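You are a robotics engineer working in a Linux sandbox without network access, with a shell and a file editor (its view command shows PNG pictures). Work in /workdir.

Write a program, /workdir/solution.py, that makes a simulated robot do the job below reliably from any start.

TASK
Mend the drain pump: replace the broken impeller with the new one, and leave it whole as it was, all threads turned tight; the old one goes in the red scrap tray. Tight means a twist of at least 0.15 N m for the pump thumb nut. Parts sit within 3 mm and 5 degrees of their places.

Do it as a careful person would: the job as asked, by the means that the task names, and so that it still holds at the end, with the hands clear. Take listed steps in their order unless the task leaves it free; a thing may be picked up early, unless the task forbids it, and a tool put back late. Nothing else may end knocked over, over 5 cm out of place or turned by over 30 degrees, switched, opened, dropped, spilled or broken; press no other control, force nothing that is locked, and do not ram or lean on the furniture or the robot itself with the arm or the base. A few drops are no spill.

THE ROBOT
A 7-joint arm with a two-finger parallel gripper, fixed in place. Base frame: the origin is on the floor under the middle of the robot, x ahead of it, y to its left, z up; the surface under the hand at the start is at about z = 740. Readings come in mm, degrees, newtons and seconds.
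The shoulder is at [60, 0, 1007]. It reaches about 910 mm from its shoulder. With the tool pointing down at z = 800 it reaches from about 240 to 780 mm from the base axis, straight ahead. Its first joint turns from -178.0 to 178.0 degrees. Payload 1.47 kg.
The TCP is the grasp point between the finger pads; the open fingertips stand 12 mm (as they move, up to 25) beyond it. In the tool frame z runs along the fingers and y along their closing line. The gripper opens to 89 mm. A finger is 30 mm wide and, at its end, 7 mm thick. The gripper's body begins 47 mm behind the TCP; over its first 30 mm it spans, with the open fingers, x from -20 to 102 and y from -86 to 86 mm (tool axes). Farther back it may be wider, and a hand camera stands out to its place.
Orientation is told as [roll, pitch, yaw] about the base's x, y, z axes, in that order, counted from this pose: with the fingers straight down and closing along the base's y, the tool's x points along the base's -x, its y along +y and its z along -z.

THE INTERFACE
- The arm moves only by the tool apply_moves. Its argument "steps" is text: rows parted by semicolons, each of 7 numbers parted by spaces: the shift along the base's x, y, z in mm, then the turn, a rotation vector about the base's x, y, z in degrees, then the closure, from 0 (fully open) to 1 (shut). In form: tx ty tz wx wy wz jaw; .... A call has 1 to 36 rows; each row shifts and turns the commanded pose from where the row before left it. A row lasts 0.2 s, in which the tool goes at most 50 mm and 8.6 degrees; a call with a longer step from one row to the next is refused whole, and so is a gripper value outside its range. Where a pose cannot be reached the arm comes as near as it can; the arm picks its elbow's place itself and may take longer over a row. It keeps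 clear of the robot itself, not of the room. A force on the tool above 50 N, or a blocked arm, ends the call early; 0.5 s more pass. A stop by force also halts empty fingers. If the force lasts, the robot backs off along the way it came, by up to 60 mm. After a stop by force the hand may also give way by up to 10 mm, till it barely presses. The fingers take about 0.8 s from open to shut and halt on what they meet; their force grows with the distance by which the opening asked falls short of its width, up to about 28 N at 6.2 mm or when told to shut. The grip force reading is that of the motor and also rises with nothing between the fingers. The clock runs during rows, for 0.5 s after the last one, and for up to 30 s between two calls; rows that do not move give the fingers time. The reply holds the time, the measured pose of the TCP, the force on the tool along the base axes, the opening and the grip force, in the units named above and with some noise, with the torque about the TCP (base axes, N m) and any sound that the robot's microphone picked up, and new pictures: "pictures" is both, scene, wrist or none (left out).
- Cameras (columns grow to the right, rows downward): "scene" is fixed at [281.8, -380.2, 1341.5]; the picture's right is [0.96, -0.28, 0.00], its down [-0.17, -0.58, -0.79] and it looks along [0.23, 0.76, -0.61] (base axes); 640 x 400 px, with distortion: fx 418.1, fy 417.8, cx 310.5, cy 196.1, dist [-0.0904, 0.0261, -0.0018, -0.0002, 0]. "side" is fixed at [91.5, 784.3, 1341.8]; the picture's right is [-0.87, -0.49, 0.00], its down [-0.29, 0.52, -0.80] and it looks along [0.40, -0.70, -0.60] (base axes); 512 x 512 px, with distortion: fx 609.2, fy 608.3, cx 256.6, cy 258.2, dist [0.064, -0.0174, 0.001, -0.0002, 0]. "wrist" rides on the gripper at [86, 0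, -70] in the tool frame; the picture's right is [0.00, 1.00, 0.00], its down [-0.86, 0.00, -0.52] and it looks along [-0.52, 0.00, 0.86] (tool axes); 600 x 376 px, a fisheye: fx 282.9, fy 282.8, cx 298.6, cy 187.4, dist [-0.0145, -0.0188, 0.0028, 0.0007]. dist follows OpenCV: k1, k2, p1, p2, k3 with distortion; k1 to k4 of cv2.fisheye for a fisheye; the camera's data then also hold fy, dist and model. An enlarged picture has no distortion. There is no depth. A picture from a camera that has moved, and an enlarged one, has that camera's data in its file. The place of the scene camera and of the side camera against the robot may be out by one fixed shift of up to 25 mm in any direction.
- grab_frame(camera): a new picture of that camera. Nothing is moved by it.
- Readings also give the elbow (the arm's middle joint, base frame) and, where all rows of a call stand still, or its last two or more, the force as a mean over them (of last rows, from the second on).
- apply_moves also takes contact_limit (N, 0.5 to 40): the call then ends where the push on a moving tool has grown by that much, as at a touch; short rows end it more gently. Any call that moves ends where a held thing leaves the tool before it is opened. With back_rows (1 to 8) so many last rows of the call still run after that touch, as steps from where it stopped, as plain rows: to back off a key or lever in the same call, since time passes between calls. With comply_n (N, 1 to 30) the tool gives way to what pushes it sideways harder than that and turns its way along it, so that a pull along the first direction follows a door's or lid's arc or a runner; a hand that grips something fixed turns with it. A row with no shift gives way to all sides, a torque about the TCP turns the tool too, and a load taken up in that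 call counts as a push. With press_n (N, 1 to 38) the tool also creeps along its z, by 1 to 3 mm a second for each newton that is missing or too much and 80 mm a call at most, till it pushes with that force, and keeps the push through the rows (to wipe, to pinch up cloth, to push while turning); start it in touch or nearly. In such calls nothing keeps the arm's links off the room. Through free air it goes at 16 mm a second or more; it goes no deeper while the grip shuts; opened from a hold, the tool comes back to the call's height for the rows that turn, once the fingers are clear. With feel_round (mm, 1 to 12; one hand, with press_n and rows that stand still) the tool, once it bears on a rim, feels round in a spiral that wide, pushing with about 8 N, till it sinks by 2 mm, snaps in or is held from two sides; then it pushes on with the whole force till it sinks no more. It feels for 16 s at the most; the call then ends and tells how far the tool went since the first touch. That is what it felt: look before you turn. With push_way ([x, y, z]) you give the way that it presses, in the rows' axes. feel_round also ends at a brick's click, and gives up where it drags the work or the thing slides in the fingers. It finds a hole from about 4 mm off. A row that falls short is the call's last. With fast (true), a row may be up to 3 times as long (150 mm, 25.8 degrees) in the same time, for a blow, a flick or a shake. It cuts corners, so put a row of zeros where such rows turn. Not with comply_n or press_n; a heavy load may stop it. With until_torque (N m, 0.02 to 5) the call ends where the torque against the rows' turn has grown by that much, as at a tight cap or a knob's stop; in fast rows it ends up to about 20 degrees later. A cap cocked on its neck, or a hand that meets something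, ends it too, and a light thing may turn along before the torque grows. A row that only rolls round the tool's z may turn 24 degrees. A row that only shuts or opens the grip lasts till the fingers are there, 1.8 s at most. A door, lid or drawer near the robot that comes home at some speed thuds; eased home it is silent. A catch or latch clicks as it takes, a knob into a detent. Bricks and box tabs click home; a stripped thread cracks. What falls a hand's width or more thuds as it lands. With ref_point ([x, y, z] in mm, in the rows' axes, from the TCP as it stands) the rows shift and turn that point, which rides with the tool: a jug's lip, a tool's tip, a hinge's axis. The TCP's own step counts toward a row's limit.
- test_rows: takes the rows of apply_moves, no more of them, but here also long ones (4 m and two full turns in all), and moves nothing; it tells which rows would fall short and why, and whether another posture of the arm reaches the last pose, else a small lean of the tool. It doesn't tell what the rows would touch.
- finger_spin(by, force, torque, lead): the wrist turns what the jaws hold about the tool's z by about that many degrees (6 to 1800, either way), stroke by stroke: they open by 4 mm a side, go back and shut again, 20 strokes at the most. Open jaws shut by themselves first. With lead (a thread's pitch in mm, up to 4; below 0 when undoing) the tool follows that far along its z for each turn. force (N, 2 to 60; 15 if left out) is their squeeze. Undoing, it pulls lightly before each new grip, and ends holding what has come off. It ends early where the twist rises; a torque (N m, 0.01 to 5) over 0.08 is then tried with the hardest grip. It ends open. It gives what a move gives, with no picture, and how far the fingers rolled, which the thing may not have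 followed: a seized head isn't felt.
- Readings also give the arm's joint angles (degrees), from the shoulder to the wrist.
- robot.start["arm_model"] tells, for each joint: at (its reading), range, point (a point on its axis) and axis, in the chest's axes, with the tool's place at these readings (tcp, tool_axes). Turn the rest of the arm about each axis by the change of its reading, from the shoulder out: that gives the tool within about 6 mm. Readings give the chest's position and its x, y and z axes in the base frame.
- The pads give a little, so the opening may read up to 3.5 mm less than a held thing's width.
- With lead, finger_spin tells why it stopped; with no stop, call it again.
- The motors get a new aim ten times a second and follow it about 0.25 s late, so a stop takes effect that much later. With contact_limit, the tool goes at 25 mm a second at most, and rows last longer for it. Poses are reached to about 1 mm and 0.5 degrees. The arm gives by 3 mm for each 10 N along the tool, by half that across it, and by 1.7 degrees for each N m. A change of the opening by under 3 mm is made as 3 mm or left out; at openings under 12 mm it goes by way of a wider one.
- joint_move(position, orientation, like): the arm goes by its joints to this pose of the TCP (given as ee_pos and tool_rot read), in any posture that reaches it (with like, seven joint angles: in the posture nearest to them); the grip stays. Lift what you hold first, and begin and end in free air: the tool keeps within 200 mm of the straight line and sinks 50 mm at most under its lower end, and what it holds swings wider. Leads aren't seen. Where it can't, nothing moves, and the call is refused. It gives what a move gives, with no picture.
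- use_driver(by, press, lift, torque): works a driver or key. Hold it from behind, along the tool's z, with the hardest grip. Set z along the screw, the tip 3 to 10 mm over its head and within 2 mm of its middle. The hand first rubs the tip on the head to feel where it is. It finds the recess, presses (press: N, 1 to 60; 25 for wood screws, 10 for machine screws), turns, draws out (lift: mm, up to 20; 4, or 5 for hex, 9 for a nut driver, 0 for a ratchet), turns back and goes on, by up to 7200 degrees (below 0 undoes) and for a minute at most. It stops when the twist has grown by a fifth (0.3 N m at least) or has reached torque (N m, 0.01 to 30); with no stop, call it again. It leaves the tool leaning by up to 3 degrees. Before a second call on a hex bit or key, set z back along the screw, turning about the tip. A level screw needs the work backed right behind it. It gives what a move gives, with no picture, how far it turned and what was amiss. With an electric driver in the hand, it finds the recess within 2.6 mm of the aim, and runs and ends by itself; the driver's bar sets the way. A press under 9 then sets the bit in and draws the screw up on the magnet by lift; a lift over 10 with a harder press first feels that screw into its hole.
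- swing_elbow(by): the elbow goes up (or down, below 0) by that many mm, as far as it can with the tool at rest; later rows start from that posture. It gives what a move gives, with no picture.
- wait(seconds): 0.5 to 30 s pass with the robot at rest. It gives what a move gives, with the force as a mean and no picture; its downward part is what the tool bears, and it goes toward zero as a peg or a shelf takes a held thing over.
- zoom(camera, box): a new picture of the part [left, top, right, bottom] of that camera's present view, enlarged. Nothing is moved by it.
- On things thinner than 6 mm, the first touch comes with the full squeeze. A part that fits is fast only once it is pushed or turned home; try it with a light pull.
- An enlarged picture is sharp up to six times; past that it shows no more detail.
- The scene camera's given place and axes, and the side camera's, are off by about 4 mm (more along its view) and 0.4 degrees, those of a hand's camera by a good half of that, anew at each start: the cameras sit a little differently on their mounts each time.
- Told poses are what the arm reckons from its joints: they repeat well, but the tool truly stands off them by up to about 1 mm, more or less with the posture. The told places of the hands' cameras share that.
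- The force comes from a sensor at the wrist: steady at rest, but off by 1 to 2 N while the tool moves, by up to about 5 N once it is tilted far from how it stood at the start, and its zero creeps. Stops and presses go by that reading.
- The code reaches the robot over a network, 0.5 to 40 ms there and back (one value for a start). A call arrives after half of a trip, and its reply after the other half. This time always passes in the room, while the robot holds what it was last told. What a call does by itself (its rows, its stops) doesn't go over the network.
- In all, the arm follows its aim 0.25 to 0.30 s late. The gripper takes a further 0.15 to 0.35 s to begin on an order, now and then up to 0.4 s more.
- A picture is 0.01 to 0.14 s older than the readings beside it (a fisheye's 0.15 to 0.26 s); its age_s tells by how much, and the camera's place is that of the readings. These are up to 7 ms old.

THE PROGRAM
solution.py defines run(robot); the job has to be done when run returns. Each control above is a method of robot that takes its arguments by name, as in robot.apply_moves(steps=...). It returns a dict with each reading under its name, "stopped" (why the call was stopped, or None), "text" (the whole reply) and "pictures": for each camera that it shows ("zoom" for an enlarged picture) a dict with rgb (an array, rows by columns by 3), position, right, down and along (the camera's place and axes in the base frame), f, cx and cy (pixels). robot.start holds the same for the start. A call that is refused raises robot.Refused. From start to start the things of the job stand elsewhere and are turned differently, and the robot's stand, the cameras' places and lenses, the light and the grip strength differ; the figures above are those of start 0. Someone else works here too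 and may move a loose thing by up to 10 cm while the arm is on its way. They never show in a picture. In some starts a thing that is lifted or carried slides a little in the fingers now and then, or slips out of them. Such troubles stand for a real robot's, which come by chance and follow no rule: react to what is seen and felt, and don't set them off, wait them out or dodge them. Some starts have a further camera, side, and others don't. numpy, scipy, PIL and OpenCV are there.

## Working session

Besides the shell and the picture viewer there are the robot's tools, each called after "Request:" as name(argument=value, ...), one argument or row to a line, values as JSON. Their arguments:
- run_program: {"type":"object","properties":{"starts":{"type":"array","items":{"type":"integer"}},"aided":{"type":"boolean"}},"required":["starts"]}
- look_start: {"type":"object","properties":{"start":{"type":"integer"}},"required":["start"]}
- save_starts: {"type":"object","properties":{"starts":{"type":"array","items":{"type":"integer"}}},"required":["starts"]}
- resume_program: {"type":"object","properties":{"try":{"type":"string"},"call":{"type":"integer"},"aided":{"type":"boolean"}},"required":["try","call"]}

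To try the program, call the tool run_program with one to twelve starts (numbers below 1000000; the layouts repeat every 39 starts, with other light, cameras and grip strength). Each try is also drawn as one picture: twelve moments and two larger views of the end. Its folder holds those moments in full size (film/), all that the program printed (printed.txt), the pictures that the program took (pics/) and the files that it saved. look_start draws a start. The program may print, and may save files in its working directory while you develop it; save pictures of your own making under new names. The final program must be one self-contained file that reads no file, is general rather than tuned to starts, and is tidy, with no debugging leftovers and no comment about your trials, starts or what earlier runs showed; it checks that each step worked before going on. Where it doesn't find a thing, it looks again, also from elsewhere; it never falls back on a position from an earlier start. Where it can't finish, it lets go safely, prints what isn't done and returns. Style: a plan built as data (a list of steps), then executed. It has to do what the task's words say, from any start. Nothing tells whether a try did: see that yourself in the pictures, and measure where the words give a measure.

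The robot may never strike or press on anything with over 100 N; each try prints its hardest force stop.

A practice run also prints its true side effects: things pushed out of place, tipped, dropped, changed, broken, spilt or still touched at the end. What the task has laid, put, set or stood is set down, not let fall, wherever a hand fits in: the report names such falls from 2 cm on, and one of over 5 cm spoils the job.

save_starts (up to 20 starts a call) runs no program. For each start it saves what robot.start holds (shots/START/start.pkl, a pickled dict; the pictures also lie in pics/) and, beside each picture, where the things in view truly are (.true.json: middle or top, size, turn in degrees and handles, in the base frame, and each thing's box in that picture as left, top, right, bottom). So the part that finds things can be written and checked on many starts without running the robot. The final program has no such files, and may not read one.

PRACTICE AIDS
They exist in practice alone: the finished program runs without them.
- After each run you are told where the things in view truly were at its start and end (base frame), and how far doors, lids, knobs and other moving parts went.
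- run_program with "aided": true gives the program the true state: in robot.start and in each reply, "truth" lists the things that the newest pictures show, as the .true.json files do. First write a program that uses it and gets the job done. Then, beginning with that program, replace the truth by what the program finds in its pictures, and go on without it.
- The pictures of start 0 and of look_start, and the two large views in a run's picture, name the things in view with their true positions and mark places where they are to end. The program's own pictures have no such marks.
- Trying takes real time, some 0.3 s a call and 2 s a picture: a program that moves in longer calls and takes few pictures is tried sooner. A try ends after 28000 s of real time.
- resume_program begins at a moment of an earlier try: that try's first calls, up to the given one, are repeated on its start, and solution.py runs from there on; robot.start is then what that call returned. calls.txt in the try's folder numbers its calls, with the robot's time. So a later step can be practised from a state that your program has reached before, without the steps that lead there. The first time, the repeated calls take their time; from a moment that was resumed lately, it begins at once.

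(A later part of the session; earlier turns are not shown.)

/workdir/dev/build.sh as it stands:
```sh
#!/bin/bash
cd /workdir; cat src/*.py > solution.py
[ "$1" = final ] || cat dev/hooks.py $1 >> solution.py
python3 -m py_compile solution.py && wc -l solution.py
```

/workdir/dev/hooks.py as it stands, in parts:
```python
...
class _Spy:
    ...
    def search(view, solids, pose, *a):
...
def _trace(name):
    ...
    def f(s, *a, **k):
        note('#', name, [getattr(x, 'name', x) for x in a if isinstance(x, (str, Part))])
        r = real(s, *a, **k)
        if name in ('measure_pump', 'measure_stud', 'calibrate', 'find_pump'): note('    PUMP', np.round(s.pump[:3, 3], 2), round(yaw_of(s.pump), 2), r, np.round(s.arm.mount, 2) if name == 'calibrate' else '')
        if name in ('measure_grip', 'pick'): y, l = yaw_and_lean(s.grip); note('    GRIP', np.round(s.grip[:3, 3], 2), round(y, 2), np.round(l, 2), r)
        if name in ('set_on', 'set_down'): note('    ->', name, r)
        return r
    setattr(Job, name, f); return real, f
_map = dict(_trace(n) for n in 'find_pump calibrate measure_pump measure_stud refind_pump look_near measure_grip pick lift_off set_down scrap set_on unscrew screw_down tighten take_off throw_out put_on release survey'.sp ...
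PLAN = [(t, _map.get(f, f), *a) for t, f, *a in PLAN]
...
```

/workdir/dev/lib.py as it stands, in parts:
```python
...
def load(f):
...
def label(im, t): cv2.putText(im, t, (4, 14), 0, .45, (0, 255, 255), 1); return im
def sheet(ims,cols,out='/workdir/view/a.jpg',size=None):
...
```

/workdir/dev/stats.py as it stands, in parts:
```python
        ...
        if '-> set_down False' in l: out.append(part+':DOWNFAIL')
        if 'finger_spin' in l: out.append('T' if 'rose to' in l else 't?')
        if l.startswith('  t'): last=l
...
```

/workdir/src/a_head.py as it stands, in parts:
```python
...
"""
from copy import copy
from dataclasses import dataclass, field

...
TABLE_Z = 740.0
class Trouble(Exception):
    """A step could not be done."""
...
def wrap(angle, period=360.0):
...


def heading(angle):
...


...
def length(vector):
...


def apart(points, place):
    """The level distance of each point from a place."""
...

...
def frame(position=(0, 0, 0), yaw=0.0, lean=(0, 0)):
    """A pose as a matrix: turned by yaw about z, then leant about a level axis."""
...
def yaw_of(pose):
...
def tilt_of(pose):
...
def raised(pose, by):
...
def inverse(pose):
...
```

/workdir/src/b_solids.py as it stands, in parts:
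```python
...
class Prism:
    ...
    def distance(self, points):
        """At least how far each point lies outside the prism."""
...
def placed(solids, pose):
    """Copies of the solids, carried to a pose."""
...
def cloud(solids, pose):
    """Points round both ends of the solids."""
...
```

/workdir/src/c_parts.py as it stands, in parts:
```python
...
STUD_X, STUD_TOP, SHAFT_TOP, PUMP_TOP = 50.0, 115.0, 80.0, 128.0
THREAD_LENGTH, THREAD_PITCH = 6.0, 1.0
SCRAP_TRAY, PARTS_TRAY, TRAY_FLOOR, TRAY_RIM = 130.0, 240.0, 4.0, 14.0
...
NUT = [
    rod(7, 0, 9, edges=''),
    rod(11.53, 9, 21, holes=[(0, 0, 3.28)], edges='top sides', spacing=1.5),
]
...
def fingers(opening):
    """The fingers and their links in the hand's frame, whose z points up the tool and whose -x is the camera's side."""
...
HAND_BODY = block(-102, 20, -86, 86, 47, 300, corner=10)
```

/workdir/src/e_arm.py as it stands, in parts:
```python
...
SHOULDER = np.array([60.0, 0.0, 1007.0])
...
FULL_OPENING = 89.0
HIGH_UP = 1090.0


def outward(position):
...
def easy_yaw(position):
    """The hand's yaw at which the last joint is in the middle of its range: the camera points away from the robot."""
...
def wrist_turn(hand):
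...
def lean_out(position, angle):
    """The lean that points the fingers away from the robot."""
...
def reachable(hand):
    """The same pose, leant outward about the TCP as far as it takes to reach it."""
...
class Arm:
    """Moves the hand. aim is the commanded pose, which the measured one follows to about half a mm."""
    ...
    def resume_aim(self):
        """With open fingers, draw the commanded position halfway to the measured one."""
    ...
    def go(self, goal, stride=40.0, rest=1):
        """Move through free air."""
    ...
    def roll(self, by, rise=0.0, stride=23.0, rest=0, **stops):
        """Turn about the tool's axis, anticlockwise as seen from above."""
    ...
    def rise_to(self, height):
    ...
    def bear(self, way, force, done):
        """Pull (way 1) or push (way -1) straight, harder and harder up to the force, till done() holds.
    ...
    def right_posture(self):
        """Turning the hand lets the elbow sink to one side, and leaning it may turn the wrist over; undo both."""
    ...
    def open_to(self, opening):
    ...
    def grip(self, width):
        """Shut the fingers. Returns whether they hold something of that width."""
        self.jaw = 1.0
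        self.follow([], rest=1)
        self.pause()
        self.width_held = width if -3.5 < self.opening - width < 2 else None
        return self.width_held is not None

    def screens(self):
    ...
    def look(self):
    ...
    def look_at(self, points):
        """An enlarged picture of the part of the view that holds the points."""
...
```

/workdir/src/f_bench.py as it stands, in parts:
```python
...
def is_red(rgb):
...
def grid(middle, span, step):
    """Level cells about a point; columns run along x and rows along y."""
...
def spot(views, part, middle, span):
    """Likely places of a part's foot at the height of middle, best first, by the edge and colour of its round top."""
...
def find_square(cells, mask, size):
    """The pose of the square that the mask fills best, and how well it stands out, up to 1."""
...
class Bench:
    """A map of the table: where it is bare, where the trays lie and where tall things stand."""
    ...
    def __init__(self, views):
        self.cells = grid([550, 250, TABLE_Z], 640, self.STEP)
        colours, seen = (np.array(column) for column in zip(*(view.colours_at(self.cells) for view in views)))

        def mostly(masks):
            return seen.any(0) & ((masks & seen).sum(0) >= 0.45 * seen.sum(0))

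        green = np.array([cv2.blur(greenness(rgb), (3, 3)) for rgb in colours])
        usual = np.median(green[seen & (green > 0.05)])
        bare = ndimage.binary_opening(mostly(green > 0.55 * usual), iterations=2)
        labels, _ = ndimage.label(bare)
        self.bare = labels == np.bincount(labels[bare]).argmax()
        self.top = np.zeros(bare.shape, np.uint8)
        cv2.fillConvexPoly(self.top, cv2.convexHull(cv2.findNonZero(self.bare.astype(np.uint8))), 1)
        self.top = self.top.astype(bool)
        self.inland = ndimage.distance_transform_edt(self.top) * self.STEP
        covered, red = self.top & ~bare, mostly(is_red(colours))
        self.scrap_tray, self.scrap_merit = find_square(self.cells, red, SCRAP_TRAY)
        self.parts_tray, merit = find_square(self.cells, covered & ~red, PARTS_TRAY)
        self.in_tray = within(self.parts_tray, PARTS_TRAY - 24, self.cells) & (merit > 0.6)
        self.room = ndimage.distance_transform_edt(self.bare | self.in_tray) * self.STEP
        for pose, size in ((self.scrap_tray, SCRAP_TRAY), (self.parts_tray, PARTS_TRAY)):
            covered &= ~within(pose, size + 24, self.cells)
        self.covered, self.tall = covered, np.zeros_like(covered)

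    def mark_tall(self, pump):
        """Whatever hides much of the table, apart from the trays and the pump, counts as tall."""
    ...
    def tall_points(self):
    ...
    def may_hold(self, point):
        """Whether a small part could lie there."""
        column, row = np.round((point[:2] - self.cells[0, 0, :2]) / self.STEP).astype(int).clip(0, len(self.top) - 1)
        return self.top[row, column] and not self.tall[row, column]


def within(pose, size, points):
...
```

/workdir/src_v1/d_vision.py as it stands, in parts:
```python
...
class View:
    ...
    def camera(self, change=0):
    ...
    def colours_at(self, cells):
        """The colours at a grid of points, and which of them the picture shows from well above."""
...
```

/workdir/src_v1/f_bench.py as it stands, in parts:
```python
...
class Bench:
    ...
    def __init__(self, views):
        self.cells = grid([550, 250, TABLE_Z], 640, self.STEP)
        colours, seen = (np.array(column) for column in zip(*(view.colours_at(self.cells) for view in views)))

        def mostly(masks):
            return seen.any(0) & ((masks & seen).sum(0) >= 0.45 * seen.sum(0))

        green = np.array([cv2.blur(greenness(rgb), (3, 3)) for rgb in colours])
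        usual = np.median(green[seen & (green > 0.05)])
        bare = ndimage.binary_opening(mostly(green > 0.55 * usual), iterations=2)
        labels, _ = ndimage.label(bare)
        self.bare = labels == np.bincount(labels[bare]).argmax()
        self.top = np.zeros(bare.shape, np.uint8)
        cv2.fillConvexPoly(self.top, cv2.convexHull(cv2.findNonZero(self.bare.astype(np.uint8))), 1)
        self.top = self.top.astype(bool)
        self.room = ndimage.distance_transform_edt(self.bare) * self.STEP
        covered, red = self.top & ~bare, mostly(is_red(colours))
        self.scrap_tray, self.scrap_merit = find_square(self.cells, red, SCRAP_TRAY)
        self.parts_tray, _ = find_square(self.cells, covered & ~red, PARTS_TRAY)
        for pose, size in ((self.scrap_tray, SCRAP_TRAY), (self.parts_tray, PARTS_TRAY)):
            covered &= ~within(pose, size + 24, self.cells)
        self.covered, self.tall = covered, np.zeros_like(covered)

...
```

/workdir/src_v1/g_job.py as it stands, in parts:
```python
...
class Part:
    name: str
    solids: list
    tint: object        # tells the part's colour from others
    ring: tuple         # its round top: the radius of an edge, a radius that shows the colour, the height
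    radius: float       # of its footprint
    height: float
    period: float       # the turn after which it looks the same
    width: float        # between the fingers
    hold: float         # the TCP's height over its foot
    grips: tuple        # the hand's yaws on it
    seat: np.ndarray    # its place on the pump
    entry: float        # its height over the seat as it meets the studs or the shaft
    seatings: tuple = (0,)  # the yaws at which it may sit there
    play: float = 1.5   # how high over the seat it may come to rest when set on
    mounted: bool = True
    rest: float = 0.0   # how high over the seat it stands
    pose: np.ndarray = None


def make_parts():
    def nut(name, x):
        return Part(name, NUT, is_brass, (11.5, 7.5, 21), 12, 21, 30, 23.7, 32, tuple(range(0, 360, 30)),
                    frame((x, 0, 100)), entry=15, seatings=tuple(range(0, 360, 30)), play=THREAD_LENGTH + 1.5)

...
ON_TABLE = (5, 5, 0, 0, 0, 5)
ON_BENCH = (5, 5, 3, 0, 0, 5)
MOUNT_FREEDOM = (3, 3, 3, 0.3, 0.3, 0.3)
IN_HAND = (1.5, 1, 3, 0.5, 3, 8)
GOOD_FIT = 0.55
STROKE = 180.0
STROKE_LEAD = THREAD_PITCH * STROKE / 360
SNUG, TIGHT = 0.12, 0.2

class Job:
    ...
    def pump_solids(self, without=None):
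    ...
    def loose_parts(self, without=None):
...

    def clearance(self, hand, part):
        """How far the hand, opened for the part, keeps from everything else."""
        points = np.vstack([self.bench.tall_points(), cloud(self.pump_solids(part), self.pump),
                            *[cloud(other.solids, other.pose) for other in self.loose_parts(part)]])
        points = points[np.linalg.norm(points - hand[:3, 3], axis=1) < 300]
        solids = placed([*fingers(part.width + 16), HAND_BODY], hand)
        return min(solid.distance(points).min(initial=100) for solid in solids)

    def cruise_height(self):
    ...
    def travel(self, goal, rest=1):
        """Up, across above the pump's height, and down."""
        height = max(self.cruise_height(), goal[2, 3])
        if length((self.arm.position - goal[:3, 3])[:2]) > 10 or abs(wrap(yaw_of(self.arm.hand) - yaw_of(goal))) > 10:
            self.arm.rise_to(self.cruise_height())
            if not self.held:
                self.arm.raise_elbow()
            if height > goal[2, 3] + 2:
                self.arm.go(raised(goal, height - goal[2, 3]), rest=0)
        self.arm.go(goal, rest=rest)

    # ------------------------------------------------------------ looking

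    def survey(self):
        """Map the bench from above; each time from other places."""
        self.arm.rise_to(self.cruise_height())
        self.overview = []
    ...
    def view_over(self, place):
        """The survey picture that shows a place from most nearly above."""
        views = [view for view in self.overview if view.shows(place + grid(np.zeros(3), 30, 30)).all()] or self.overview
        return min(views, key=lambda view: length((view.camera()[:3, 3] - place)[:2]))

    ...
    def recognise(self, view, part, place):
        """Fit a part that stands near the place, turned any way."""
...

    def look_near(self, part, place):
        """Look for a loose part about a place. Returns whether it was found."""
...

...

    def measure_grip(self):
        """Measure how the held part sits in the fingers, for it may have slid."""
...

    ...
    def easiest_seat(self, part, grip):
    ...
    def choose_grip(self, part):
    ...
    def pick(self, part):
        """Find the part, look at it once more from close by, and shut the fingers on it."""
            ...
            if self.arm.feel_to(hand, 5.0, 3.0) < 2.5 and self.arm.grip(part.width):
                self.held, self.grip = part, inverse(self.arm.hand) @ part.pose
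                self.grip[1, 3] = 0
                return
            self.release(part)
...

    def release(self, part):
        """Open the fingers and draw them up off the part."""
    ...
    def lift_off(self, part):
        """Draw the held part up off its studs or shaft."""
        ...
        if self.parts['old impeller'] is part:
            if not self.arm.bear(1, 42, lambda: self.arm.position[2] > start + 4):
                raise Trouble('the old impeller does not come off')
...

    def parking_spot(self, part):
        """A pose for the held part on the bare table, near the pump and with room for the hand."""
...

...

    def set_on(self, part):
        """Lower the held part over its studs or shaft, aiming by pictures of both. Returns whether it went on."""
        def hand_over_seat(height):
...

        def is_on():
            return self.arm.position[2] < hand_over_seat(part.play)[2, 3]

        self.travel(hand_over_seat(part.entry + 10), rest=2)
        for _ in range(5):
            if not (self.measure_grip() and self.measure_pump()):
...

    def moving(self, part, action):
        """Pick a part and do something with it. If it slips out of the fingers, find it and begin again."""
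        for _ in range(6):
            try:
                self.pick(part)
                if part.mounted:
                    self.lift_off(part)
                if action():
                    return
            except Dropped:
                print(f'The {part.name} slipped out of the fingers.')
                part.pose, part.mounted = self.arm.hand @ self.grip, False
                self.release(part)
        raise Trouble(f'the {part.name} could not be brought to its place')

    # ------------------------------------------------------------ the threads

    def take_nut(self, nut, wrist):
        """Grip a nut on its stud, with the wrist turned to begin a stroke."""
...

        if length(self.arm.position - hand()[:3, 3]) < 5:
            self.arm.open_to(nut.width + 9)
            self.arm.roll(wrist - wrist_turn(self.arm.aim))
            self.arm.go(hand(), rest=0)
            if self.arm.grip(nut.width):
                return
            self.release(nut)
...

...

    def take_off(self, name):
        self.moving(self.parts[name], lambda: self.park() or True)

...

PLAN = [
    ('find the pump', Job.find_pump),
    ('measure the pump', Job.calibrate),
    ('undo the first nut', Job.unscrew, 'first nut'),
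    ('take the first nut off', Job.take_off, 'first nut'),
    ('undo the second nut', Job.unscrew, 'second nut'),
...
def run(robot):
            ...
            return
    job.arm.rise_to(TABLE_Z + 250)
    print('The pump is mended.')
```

View /workdir/view/a.jpg

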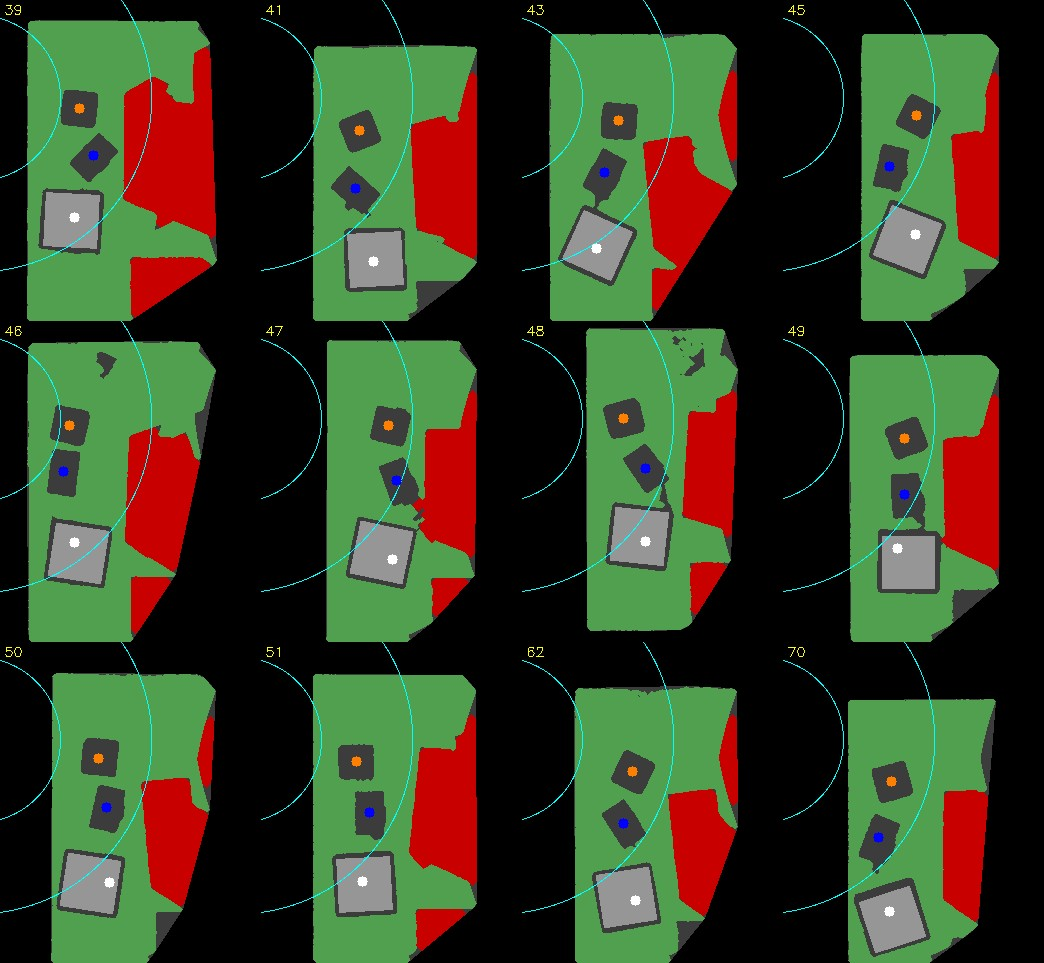

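```bash
cd /workdir && python3 - <<'E'
def sub(f, a, b, n=1):
    s=open(f).read(); assert s.count(a)>=1, (f,a); assert n==0 or s.count(a)==n, (f,a,s.count(a)); open(f,'w').write(s.replace(a,b))
def between(f, a, b, new):
    s=open(f).read(); i=s.index(a); j=s.index(b,i) if b else len(s); open(f,'w').write(s[:i]+new+s[j:])
sub('src/f_bench.py','''        self.parts_tray, merit = find_square(self.cells, covered & ~red, PARTS_TRAY)
        self.in_tray = within(self.parts_tray, PARTS_TRAY - 24, self.cells) & (merit > 0.6)
        self.room = ndimage.distance_transform_edt(self.bare | self.in_tray) * self.STEP
''','''        self.parts_tray, _ = find_square(self.cells, covered & ~red, PARTS_TRAY)
''')
sub('src/f_bench.py','''        self.inland = ndimage.distance_transform_edt(self.top) * self.STEP
''','''        self.room, self.inland = (ndimage.distance_transform_edt(mask) * self.STEP for mask in (self.bare, self.top))
''')
sub('src/f_bench.py','''        return self.top[row, column] and not self.tall[row, column]''','''        return self.top[row, column] and not self.tall[row, column] and apart(point, SHOULDER) < FARTHEST''')
sub('src/e_arm.py','HIGH_UP = 1090.0','HIGH_UP = 1090.0\nFARTHEST = 940.0')
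g='src/g_job.py'
sub(g,"    play: float = 1.5   # how high over the seat it may come to rest when set on\n","    loose: float = 0.0  # how high over the seat it comes to rest when set on\n")
sub(g,"play=THREAD_LENGTH + 1.5","loose=THREAD_LENGTH")
sub(g,"play=4,","loose=2.5,")
sub(g,"hand_over_seat(part.play)","hand_over_seat(part.loose + 1.5)")
sub(g,"SNUG, TIGHT = 0.12, 0.2","SNUG, TIGHT = 0.12, 0.19")
between(g,"    def clearance(self","    # ------------------------------------------------------------ looking",'''    def obstacles(self, without=None):
        """Points on everything that stands on the table."""
        return np.vstack([self.bench.tall_points(), cloud(self.pump_solids(without), self.pump),
                          *[cloud(other.solids, other.pose) for other in self.loose_parts(without)]])

    def clearance(self, hand, part):
        """How far the hand, opened for the part, keeps from everything else."""
        points = self.obstacles(part)
        points = points[np.linalg.norm(points - hand[:3, 3], axis=1) < 300]
        solids = placed([*fingers(part.width + 16), HAND_BODY], hand)
        return min(solid.distance(points).min(initial=100) for solid in solids)

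    def travel(self, goal, rest=1):
        """Take the empty hand up, across above the pump's height, and down."""
        height = max(CRUISE_HEIGHT, goal[2, 3])
        if apart(self.arm.position, goal[:3, 3]) > 10 or abs(wrap(yaw_of(self.arm.hand) - yaw_of(goal))) > 10:
            self.arm.rise_to(CRUISE_HEIGHT)
            self.arm.right_posture()
            if height > goal[2, 3] + 2:
                self.arm.go(raised(goal, height - goal[2, 3]), rest=0)
        self.arm.go(goal, rest=rest)

    def passing_height(self, hand):
        """The TCP's height at which the hand and the held part pass over all that is, or may have been put, there."""
        part, pose = self.held, hand @ self.grip
        points = self.obstacles(part)
        tops = [TABLE_Z + TRAY_RIM, *points[apart(points, pose[:3, 3]) < part.radius + 20, 2],
                *[TABLE_Z + other.height for other in self.loose_parts()
                  if apart(other.pose[:3, 3], pose[:3, 3]) < other.radius + part.radius + 120]]
        hand = raised(hand, min(max(tops), TABLE_Z + PUMP_TOP) + 10 - cloud(part.solids, pose)[:, 2].min())
        while hand[2, 3] < CRUISE_HEIGHT and self.clearance(hand, part) < 12:
            hand = raised(hand, 8)
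        return hand[2, 3]

    def carry(self, goal):
        """Take the held part to a pose of the hand, no higher than need be, since it could fall."""
        path = [self.arm.aim, *self.arm.path_to(goal, 20.0)]
        heights = ndimage.maximum_filter1d([self.passing_height(hand) for hand in path], 3)
        path = [raised(hand, height - hand[2, 3]) for hand, height in zip(path, heights)]
        if path[0][2, 3] > self.arm.aim[2, 3] + 15:
            self.arm.feel_to(raised(self.arm.aim, 15), 10.0, 5.0)
        self.arm.go_through([*path, goal])

''')
sub(g,"GOOD_FIT = 0.55","GOOD_FIT = 0.55\nCRUISE_HEIGHT = TABLE_Z + PUMP_TOP + 40")
sub(g,"        self.arm.rise_to(self.cruise_height())\n        self.overview","        self.arm.rise_to(CRUISE_HEIGHT)\n        self.arm.right_posture()\n        self.overview")
sub(g,"length((view.camera()[:3, 3] - place)[:2]))","apart(view.camera()[:3, 3], place))")
between(g,"    def look_near(self","    def measure_grip",'''    def viewpoint(self, part, place):
        """A pose of the hand from which the camera looks down on a place."""
        away = apart(place, SHOULDER)
        for back, height in ((0, 170), (60, 190), (120, 220)):
            back = max(back, away - 750)
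            position = np.append(place[:2], TABLE_Z + height) - back * heading(outward(place))
            hand = reachable(frame(position, easy_yaw(place), lean_out(place, 12 + back / 8)))
            if self.clearance(hand, part) > 20:
                break
        return hand

    def look_near(self, part, place):
        """Look for a loose part about a place. Returns the picture in which it was found, if it was."""
        self.travel(self.viewpoint(part, place), rest=2)
        middle = np.array([*place[:2], TABLE_Z + 2])
        view = self.arm.look_at(middle + [130 * heading(angle) for angle in range(0, 360, 30)])
        for candidate in self.likely_places([view], part, middle, 135)[:3]:
            found = self.recognise(view, part, candidate)
            if found.score > GOOD_FIT:
                part.pose = found.pose
                return view
        return None

    def likely_places(self, views, part, middle, span):
        others = [other.pose[:3, 3] for other in self.loose_parts(part)]
        return [place for place in spot(views, part, middle, span)
                if self.bench.may_hold(place) and all(apart(place, other) > 15 for other in others)]

    def locate(self, part):
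        """Find a loose part: where it was last seen, else anywhere on the bench. Returns the picture of it."""
        for attempt in range(4):
            if part.pose is not None and not attempt:
                places = [part.pose[:3, 3]]
            else:
                if attempt:
                    self.survey()
                places = self.likely_places(self.overview, part, [550, 250, TABLE_Z + 2], 600)[:5]
                places = sorted(places, key=lambda p: -self.recognise(self.view_over(p), part, p).score)[:3]
            for place in places:
                view = self.look_near(part, place)
                if view:
                    return view
        raise Trouble(f'the {part.name} was not found')

    def sits_on_pump(self, part):
        """Look whether the part is on its studs or shaft, from a second side if need be, and note how high."""
        for side in (None, -50, 50):
            seat = self.pump @ part.seat
            if side or apart(self.arm.position, seat[:3, 3]) > 30:
                self.arm.open_to(part.width + 16)
                self.travel(frame(seat[:3, 3] + [0, 0, part.hold + 45], easy_yaw(seat[:3, 3]) + (side or 0)), rest=2)
            view = self.arm.look_at(np.vstack([cloud(part.solids, raised(seat, by)) for by in (-5, 15)]))
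            view.screens += placed(self.pump_solids(part), self.pump)
            yaws = np.arange(0, part.period, 6) if 'impeller' in part.name else [0]
            found = max((search(view, part.solids, raised(seat, by), 2, yaws, ON_PUMP) for by in (0, 6)),
                        key=lambda found: found.score)
            height = found.pose[2, 3] - seat[2, 3]
            if found.score > GOOD_FIT and apart(found.pose[:3, 3], seat[:3, 3]) < 4 and height < part.entry - 3:
                part.mounted, part.rest = True, part.loose if height < part.loose + 3 else height
                return True
        part.mounted = False
        return False

''')
sub(g,"ON_BENCH = (5, 5, 3, 0, 0, 5)","ON_BENCH = (5, 5, 3, 0, 0, 5)\nON_PUMP = (0.5, 0.5, 4, 0, 0, 3)")
sub(g,"if not self.arm.bear(1, 42, lambda: self.arm.position[2] > start + 4):","if not self.arm.bear(1, 42, lambda: self.arm.position[2] > start + 4) or length(self.arm.force) > 5:")
between(g,"    def parking_spot","    def set_on",'''    def parking_spot(self, refused):
        """A pose for the held part on the bare table, close by, clear of the table's edge and with room for the hand."""
        part, bench = self.held, self.bench
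        cells, room, inland = (field[::3, ::3] for field in (bench.cells, bench.room - part.radius, bench.inland))
        for other in self.loose_parts():
            room = np.minimum(room, apart(cells, other.pose[:3, 3]) - part.radius - other.radius - 5)
        for pose in refused:
            room = np.minimum(room, apart(cells, pose[:3, 3]) - part.radius - 60)
        away = apart(cells, SHOULDER)
        cost = apart(cells, self.arm.position) + 8 * (25 - room).clip(0) + 2 * (100 - inland).clip(0)
        usable = (room > 4) & (away > 330) & (away < 705) & (apart(cells, self.pump[:3, 3]) > 125 + part.radius / 2)
        home = yaw_of(self.easiest_seat(part, self.grip))
        for place in cells[usable][np.argsort(cost[usable])][:400:2]:
            if tilt_of(self.grip) > 10:
                yaws = [easy_yaw(place) - yaw_of(inverse(self.grip))]
            else:
                yaws = home + np.array([0, 30, -30, 60, -60, 90, -90])
            for yaw in yaws:
                hand = frame(place, yaw) @ inverse(self.grip)
                if abs(wrist_turn(hand)) < 125 and self.clearance(hand, part) > 14:
                    return frame(place, yaw)
        raise Trouble(f'there is no room to put the {part.name} down')

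    def hover(self, pose):
        self.carry(raised(pose, 24) @ inverse(self.grip))

    def set_down(self, pose):
        """Lower the held part to the pose and let it go. Returns False, still holding it, if something is in the way."""
        part = self.held
        self.measure_grip()
        for _ in range(2):
            if self.arm.feel_to(raised(pose, -5) @ inverse(self.grip), 3.5) < 5 + 8:
                held = self.arm.hand @ self.grip
                part.pose = frame([*held[:2, 3], pose[2, 3]], yaw_of(held))
                self.release(part)
                return True
        return False

    def park(self):
        """Stand the held part on the table."""
        refused = []
        for _ in range(4):
            refused.append(self.parking_spot(refused))
            self.hover(refused[-1])
            if self.set_down(refused[-1]):
                return True
        raise Trouble(f'the {self.held.name} could not be put down')

    def find_scrap_tray(self):
        """Measure the scrap tray from above, searching the bench if it has gone."""
        for _ in range(3):
            place = self.bench.scrap_tray[:3, 3]
            self.travel(self.viewpoint(self.parts['old impeller'], place), rest=2)
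            cells = grid(place + [0, 0, 8], 190, 2.0)
            rgb, seen = self.arm.look().colours_at(cells)
            tray, merit = find_square(cells, is_red(rgb) & seen, SCRAP_TRAY)
            if merit > 0.6:
                self.bench.scrap_tray = raised(tray, -8)
                return
            self.survey()
        raise Trouble('the scrap tray was not found')

    def scrap(self):
        """Stand the held part in the middle of the scrap tray. Returns whether it is then seen in there."""
        part, middle = self.held, self.bench.scrap_tray[:3, 3] + [0, 0, TRAY_FLOOR]

        def cost(pose):
            hand = pose @ inverse(self.grip)
            return abs(wrist_turn(hand)) + 30 * max(0, 20 - self.clearance(hand, part))

        pose = min((frame(middle, yaw) for yaw in range(0, 360, 20)), key=cost)
        self.hover(pose)
        view = self.arm.look()
        view.screens += placed(part.solids, self.arm.hand @ self.grip)
        rgb, seen = view.colours_at(grid(middle, 30, 2.0))
        if not (is_red(rgb)[seen].sum() > 0.6 * seen.sum() and self.set_down(pose)):
            self.park()
        return self.is_scrapped(part)

    def is_scrapped(self, part):
        self.locate(part)
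        self.find_scrap_tray()
        return within(self.bench.scrap_tray, SCRAP_TRAY - 2 * part.radius, part.pose[:3, 3])

''')
sub(g,"        self.travel(hand_over_seat(part.entry + 10), rest=2)\n","        self.carry(hand_over_seat(part.entry + 10))\n")
between(g,"    def moving(self","    # ------------------------------------------------------------ the threads",'''    def moving(self, part, action):
        """Pick a part and do something with it, till that has worked. If it slips out of the fingers, find it again."""
        for _ in range(8):
            try:
                self.pick(part)
                if part.mounted:
                    self.lift_off(part)
                if action():
                    return
            except Dropped:
                print(f'The {part.name} slipped out of the fingers.')
                part.pose, part.mounted = self.arm.hand @ self.grip, False
                self.release(part)
                if apart(part.pose[:3, 3], (self.pump @ part.seat)[:3, 3]) < 30:
                    self.sits_on_pump(part)
        raise Trouble(f'the {part.name} could not be brought to its place')

''')
sub(g,'''            self.arm.roll(wrist - wrist_turn(self.arm.aim))
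            self.arm.go(hand(), rest=0)
            if self.arm.grip(nut.width):''','''            self.arm.roll(wrist - wrist_turn(self.arm.aim))
            self.arm.resume_aim()
            self.arm.go(hand(), rest=0)
            if self.arm.grip(nut.width):''')
sub(g,"if length(self.arm.position - hand()[:3, 3]) < 5:","if length(self.arm.position - hand()[:3, 3]) < 6:")
sub(g,'''                self.held, self.grip = part, inverse(self.arm.hand) @ part.pose
''','''                self.held, self.grip = part, inverse(self.arm.hand) @ part.pose
                self.arm.width_held = self.arm.opening
''')
sub('src/e_arm.py','''        self.width_held = width if -3.5 < self.opening - width < 2 else None
        return self.width_held is not None
''','''        return -3.5 < self.opening - width < 2
''')
between(g,"    def take_off(self","PLAN = [",'''    def find_spare(self, name):
        self.locate(self.parts[name])

    def take_off(self, name):
        self.moving(self.parts[name], self.park)

    def throw_out(self, name):
        self.moving(self.parts[name], self.scrap)

    def put_on(self, name):
        part = self.parts[name]

        def has_snapped():
            return 'snap' in self.arm.sounds

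        def action():
            self.arm.sounds = ''
            home = self.easiest_seat(part, self.grip) @ inverse(self.grip)
            if tilt_of(self.grip) > 4 or abs(wrist_turn(home)) > 150 or not self.set_on(part):
                return not self.park()
            fast = 'impeller' not in name or has_snapped() or self.arm.bear(-1, 42, has_snapped)
            part.pose = self.arm.hand @ self.grip
            self.release(part)
            return self.sits_on_pump(part) and fast and part.rest == part.loose

        self.moving(part, action)
        part.rest = part.loose if part.solids is NUT else 0

    def leave(self):
        """Put down what is still held, and take the hand clear."""
        if self.held:
            part = self.held
            try:
                self.park()
            except (Trouble, Dropped):
                self.arm.feel_to(raised(self.arm.aim, TABLE_Z - self.arm.position[2]), 3.5)
                self.release(part)
        self.arm.open_to(self.arm.opening + 12)
        self.arm.rise_to(TABLE_Z + 250)


''')
sub(g,"    ('measure the pump', Job.calibrate),\n","    ('measure the pump', Job.calibrate),\n    ('find the new impeller', Job.find_spare, 'new impeller'),\n")
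sub(g,"""            return
    job.arm.rise_to(TABLE_Z + 250)
    print('The pump is mended.')""","""            break
    else:
        print('The pump is mended.')
    with suppress(Trouble, Dropped, robot.Refused):
        job.leave()""")
sub('src/a_head.py','from copy import copy\nfrom dataclasses import dataclass, field','from contextlib import suppress\nfrom copy import copy\nfrom dataclasses import dataclass')
sub('dev/hooks.py',"release survey'","release survey sits_on_pump carry find_scrap_tray is_scrapped'")
sub('dev/hooks.py',"if name in ('set_on', 'set_down')","if name in ('set_on', 'set_down', 'sits_on_pump', 'is_scrapped')")
sub('dev/stats.py',"        if 'finger_spin'","        if '-> sits_on_pump False' in l: out.append(part+':NOTSEEN')\n        if '-> is_scrapped False' in l: out.append('NOTSCRAPPED')\n        if 'joint_move' in l: out.append('POSTURE')\n        if 'finger_spin'")
E
cat > /tmp/t.py <<'E'
exec(open('/workdir/dev/lib.py').read())
class FA:
    def __init__(s): s.aim=None
    position=property(lambda s:s.aim[:3,3])
    def path_to(s,g,st):
        s.reply={'joint angles':[0]*6+[-wrist_turn(s.aim)]}; return Arm.path_to(s,g,st)
    def feel_to(s,*a): pass
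    def go_through(s,p): s.last=p; s.aim=p[-1]
ims=[]
for d in sorted(glob.glob('/workdir/runs/024_*')):
    vs=[view(d+'/v%03d.pkl'%i) for i in range(6)]
    t0={t['name']:{'centre':t.get('top'),**t} for f in range(7) for t in load(d+'/v%03d.pkl'%f)['truth']}
    j=Job.__new__(Job); j.arm=FA(); j.parts=make_parts(); j.held=None
    b=j.bench=Bench(vs); j.pump=frame([*t0['pump motor']['centre'][:2],740],t0['pump motor']['yaw']); b.mark_tall(j.pump)
    n=t0['new impeller']; j.parts['new impeller'].pose=frame([*n['centre'][:2],744],n['yaw'])
    im=np.zeros(b.bare.shape+(3,),np.uint8); im[b.top]=60; im[b.bare]=(80,160,80); im[b.tall]=(0,0,200)
    r=apart(b.cells,SHOULDER); im[(abs(r-705)<2)|(abs(r-330)<2)]=(255,255,0)
    px=lambda p: tuple(map(int,(np.array(p[:2])-b.cells[0,0,:2])/4))
    cv2.circle(im,px(n['centre']),5,(255,255,255),-1); t=time.time()
    for name,c in (('first nut',(0,255,255)),('second nut',(0,255,255)),('cover',(255,0,0)),('housing',(200,200,200)),('old impeller',0),('new impeller',(255,0,255))):
        p=j.parts[name]
        if name=='old impeller': p.mounted=False; continue
        if p.mounted: p.pose=j.pump@p.seat
        j.grip=j.choose_grip(p)
        if name=='new impeller' and tilt_of(j.grip)<4: continue
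        j.arm.aim=raised(p.pose,(p.entry+4)*p.mounted)@inverse(j.grip); p.mounted=False; j.held=p
        try: pose=j.parking_spot([])
        except Trouble as e: print(d[-2:],e); j.held=None; continue
        a=j.arm.aim; j.hover(pose)
        if d[-2:] in('47','48'): print(name,[int((h@j.grip)[2,3]-740) for h in j.arm.last])
        p.pose=pose; j.held=None
        cv2.circle(im,px(pose[:3,3]),int(p.radius/4),c,-1)
    ims.append(label(im[:,60:].copy(),d[-2:]+' %.0fs'%(time.time()-t)))
sheet(ims,4)
E
python3 /tmp/t.py
```

```text
first nut [124, 124, 126, 126, 126, 112, 24, 24, 24, 24]
second nut [124, 124, 124, 126, 126, 126, 112, 96, 88, 72, 72, 72, 72, 24]
cover [124, 124, 124, 124, 124, 124, 104, 104, 94, 94, 39, 24]
housing [124, 124, 124, 124, 124, 124, 124, 124, 98, 44, 44, 44, 44, 44, 44, 24]
new impeller [24, 24, 31, 31, 31, 44, 44, 44, 44, 44, 44, 44, 44, 44, 24]
first nut [140, 140, 140, 140, 126, 107, 88, 72, 56, 24, 24]
second nut [124, 124, 126, 126, 126, 112, 88, 56, 24, 24]
cover [124, 124, 124, 124, 124, 124, 124, 124, 94, 91, 39, 24]
housing [124, 124, 124, 124, 124, 124, 124, 72, 50, 31, 31, 31, 31, 31, 31, 24]
new impeller [24, 24, 24, 24, 24, 24, 24, 24, 24, 24, 24, 24]
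```

View /workdir/view/a.jpg

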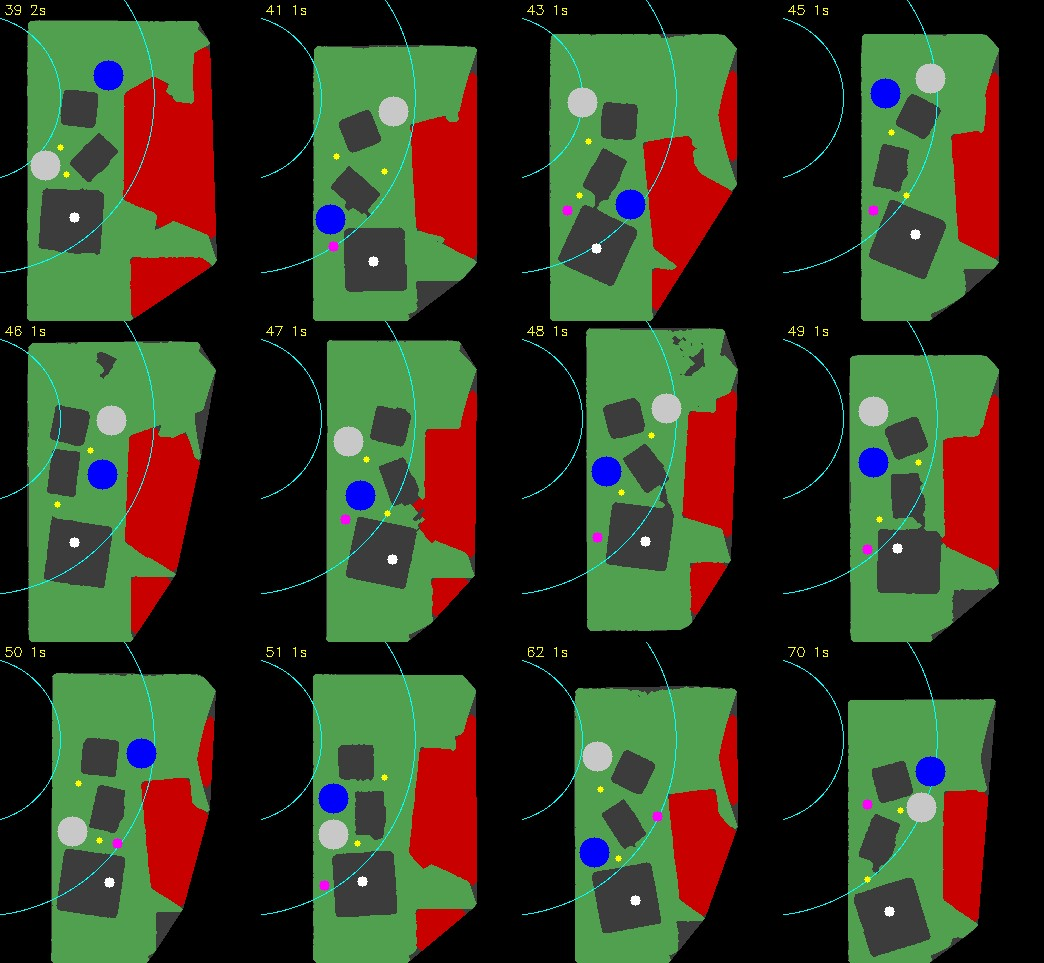

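```bash
cd /workdir && cat > dev/ed.py <<'E'
def sub(f, a, b, n=1):
    f='/workdir/'+f; s=open(f).read(); assert s.count(a)>=1, (f,a); assert n==0 or s.count(a)==n, (f,a,s.count(a)); open(f,'w').write(s.replace(a,b))
def between(f, a, b, new):
    f='/workdir/'+f; s=open(f).read(); i=s.index(a); j=s.index(b,i) if b else len(s); open(f,'w').write(s[:i]+new+s[j:])
g='src/g_job.py'; e='src/e_arm.py'
E
python3 - <<'E'
exec(open('/workdir/dev/ed.py').read())
sub(g,'''    def find_spare(self, name):
        self.locate(self.parts[name])
''','''    def fetch(self, name):
        """Find a part and, if the hand can only reach it leaning, stand it nearer."""
        part = self.parts[name]
        self.locate(part)
        if tilt_of(self.choose_grip(part)) > 4:
            self.moving(part, self.park)
''')
sub(g,"('find the new impeller', Job.find_spare,","('bring the new impeller within reach', Job.fetch,")
E
dev/build.sh
```

```text
1527 solution.py
```

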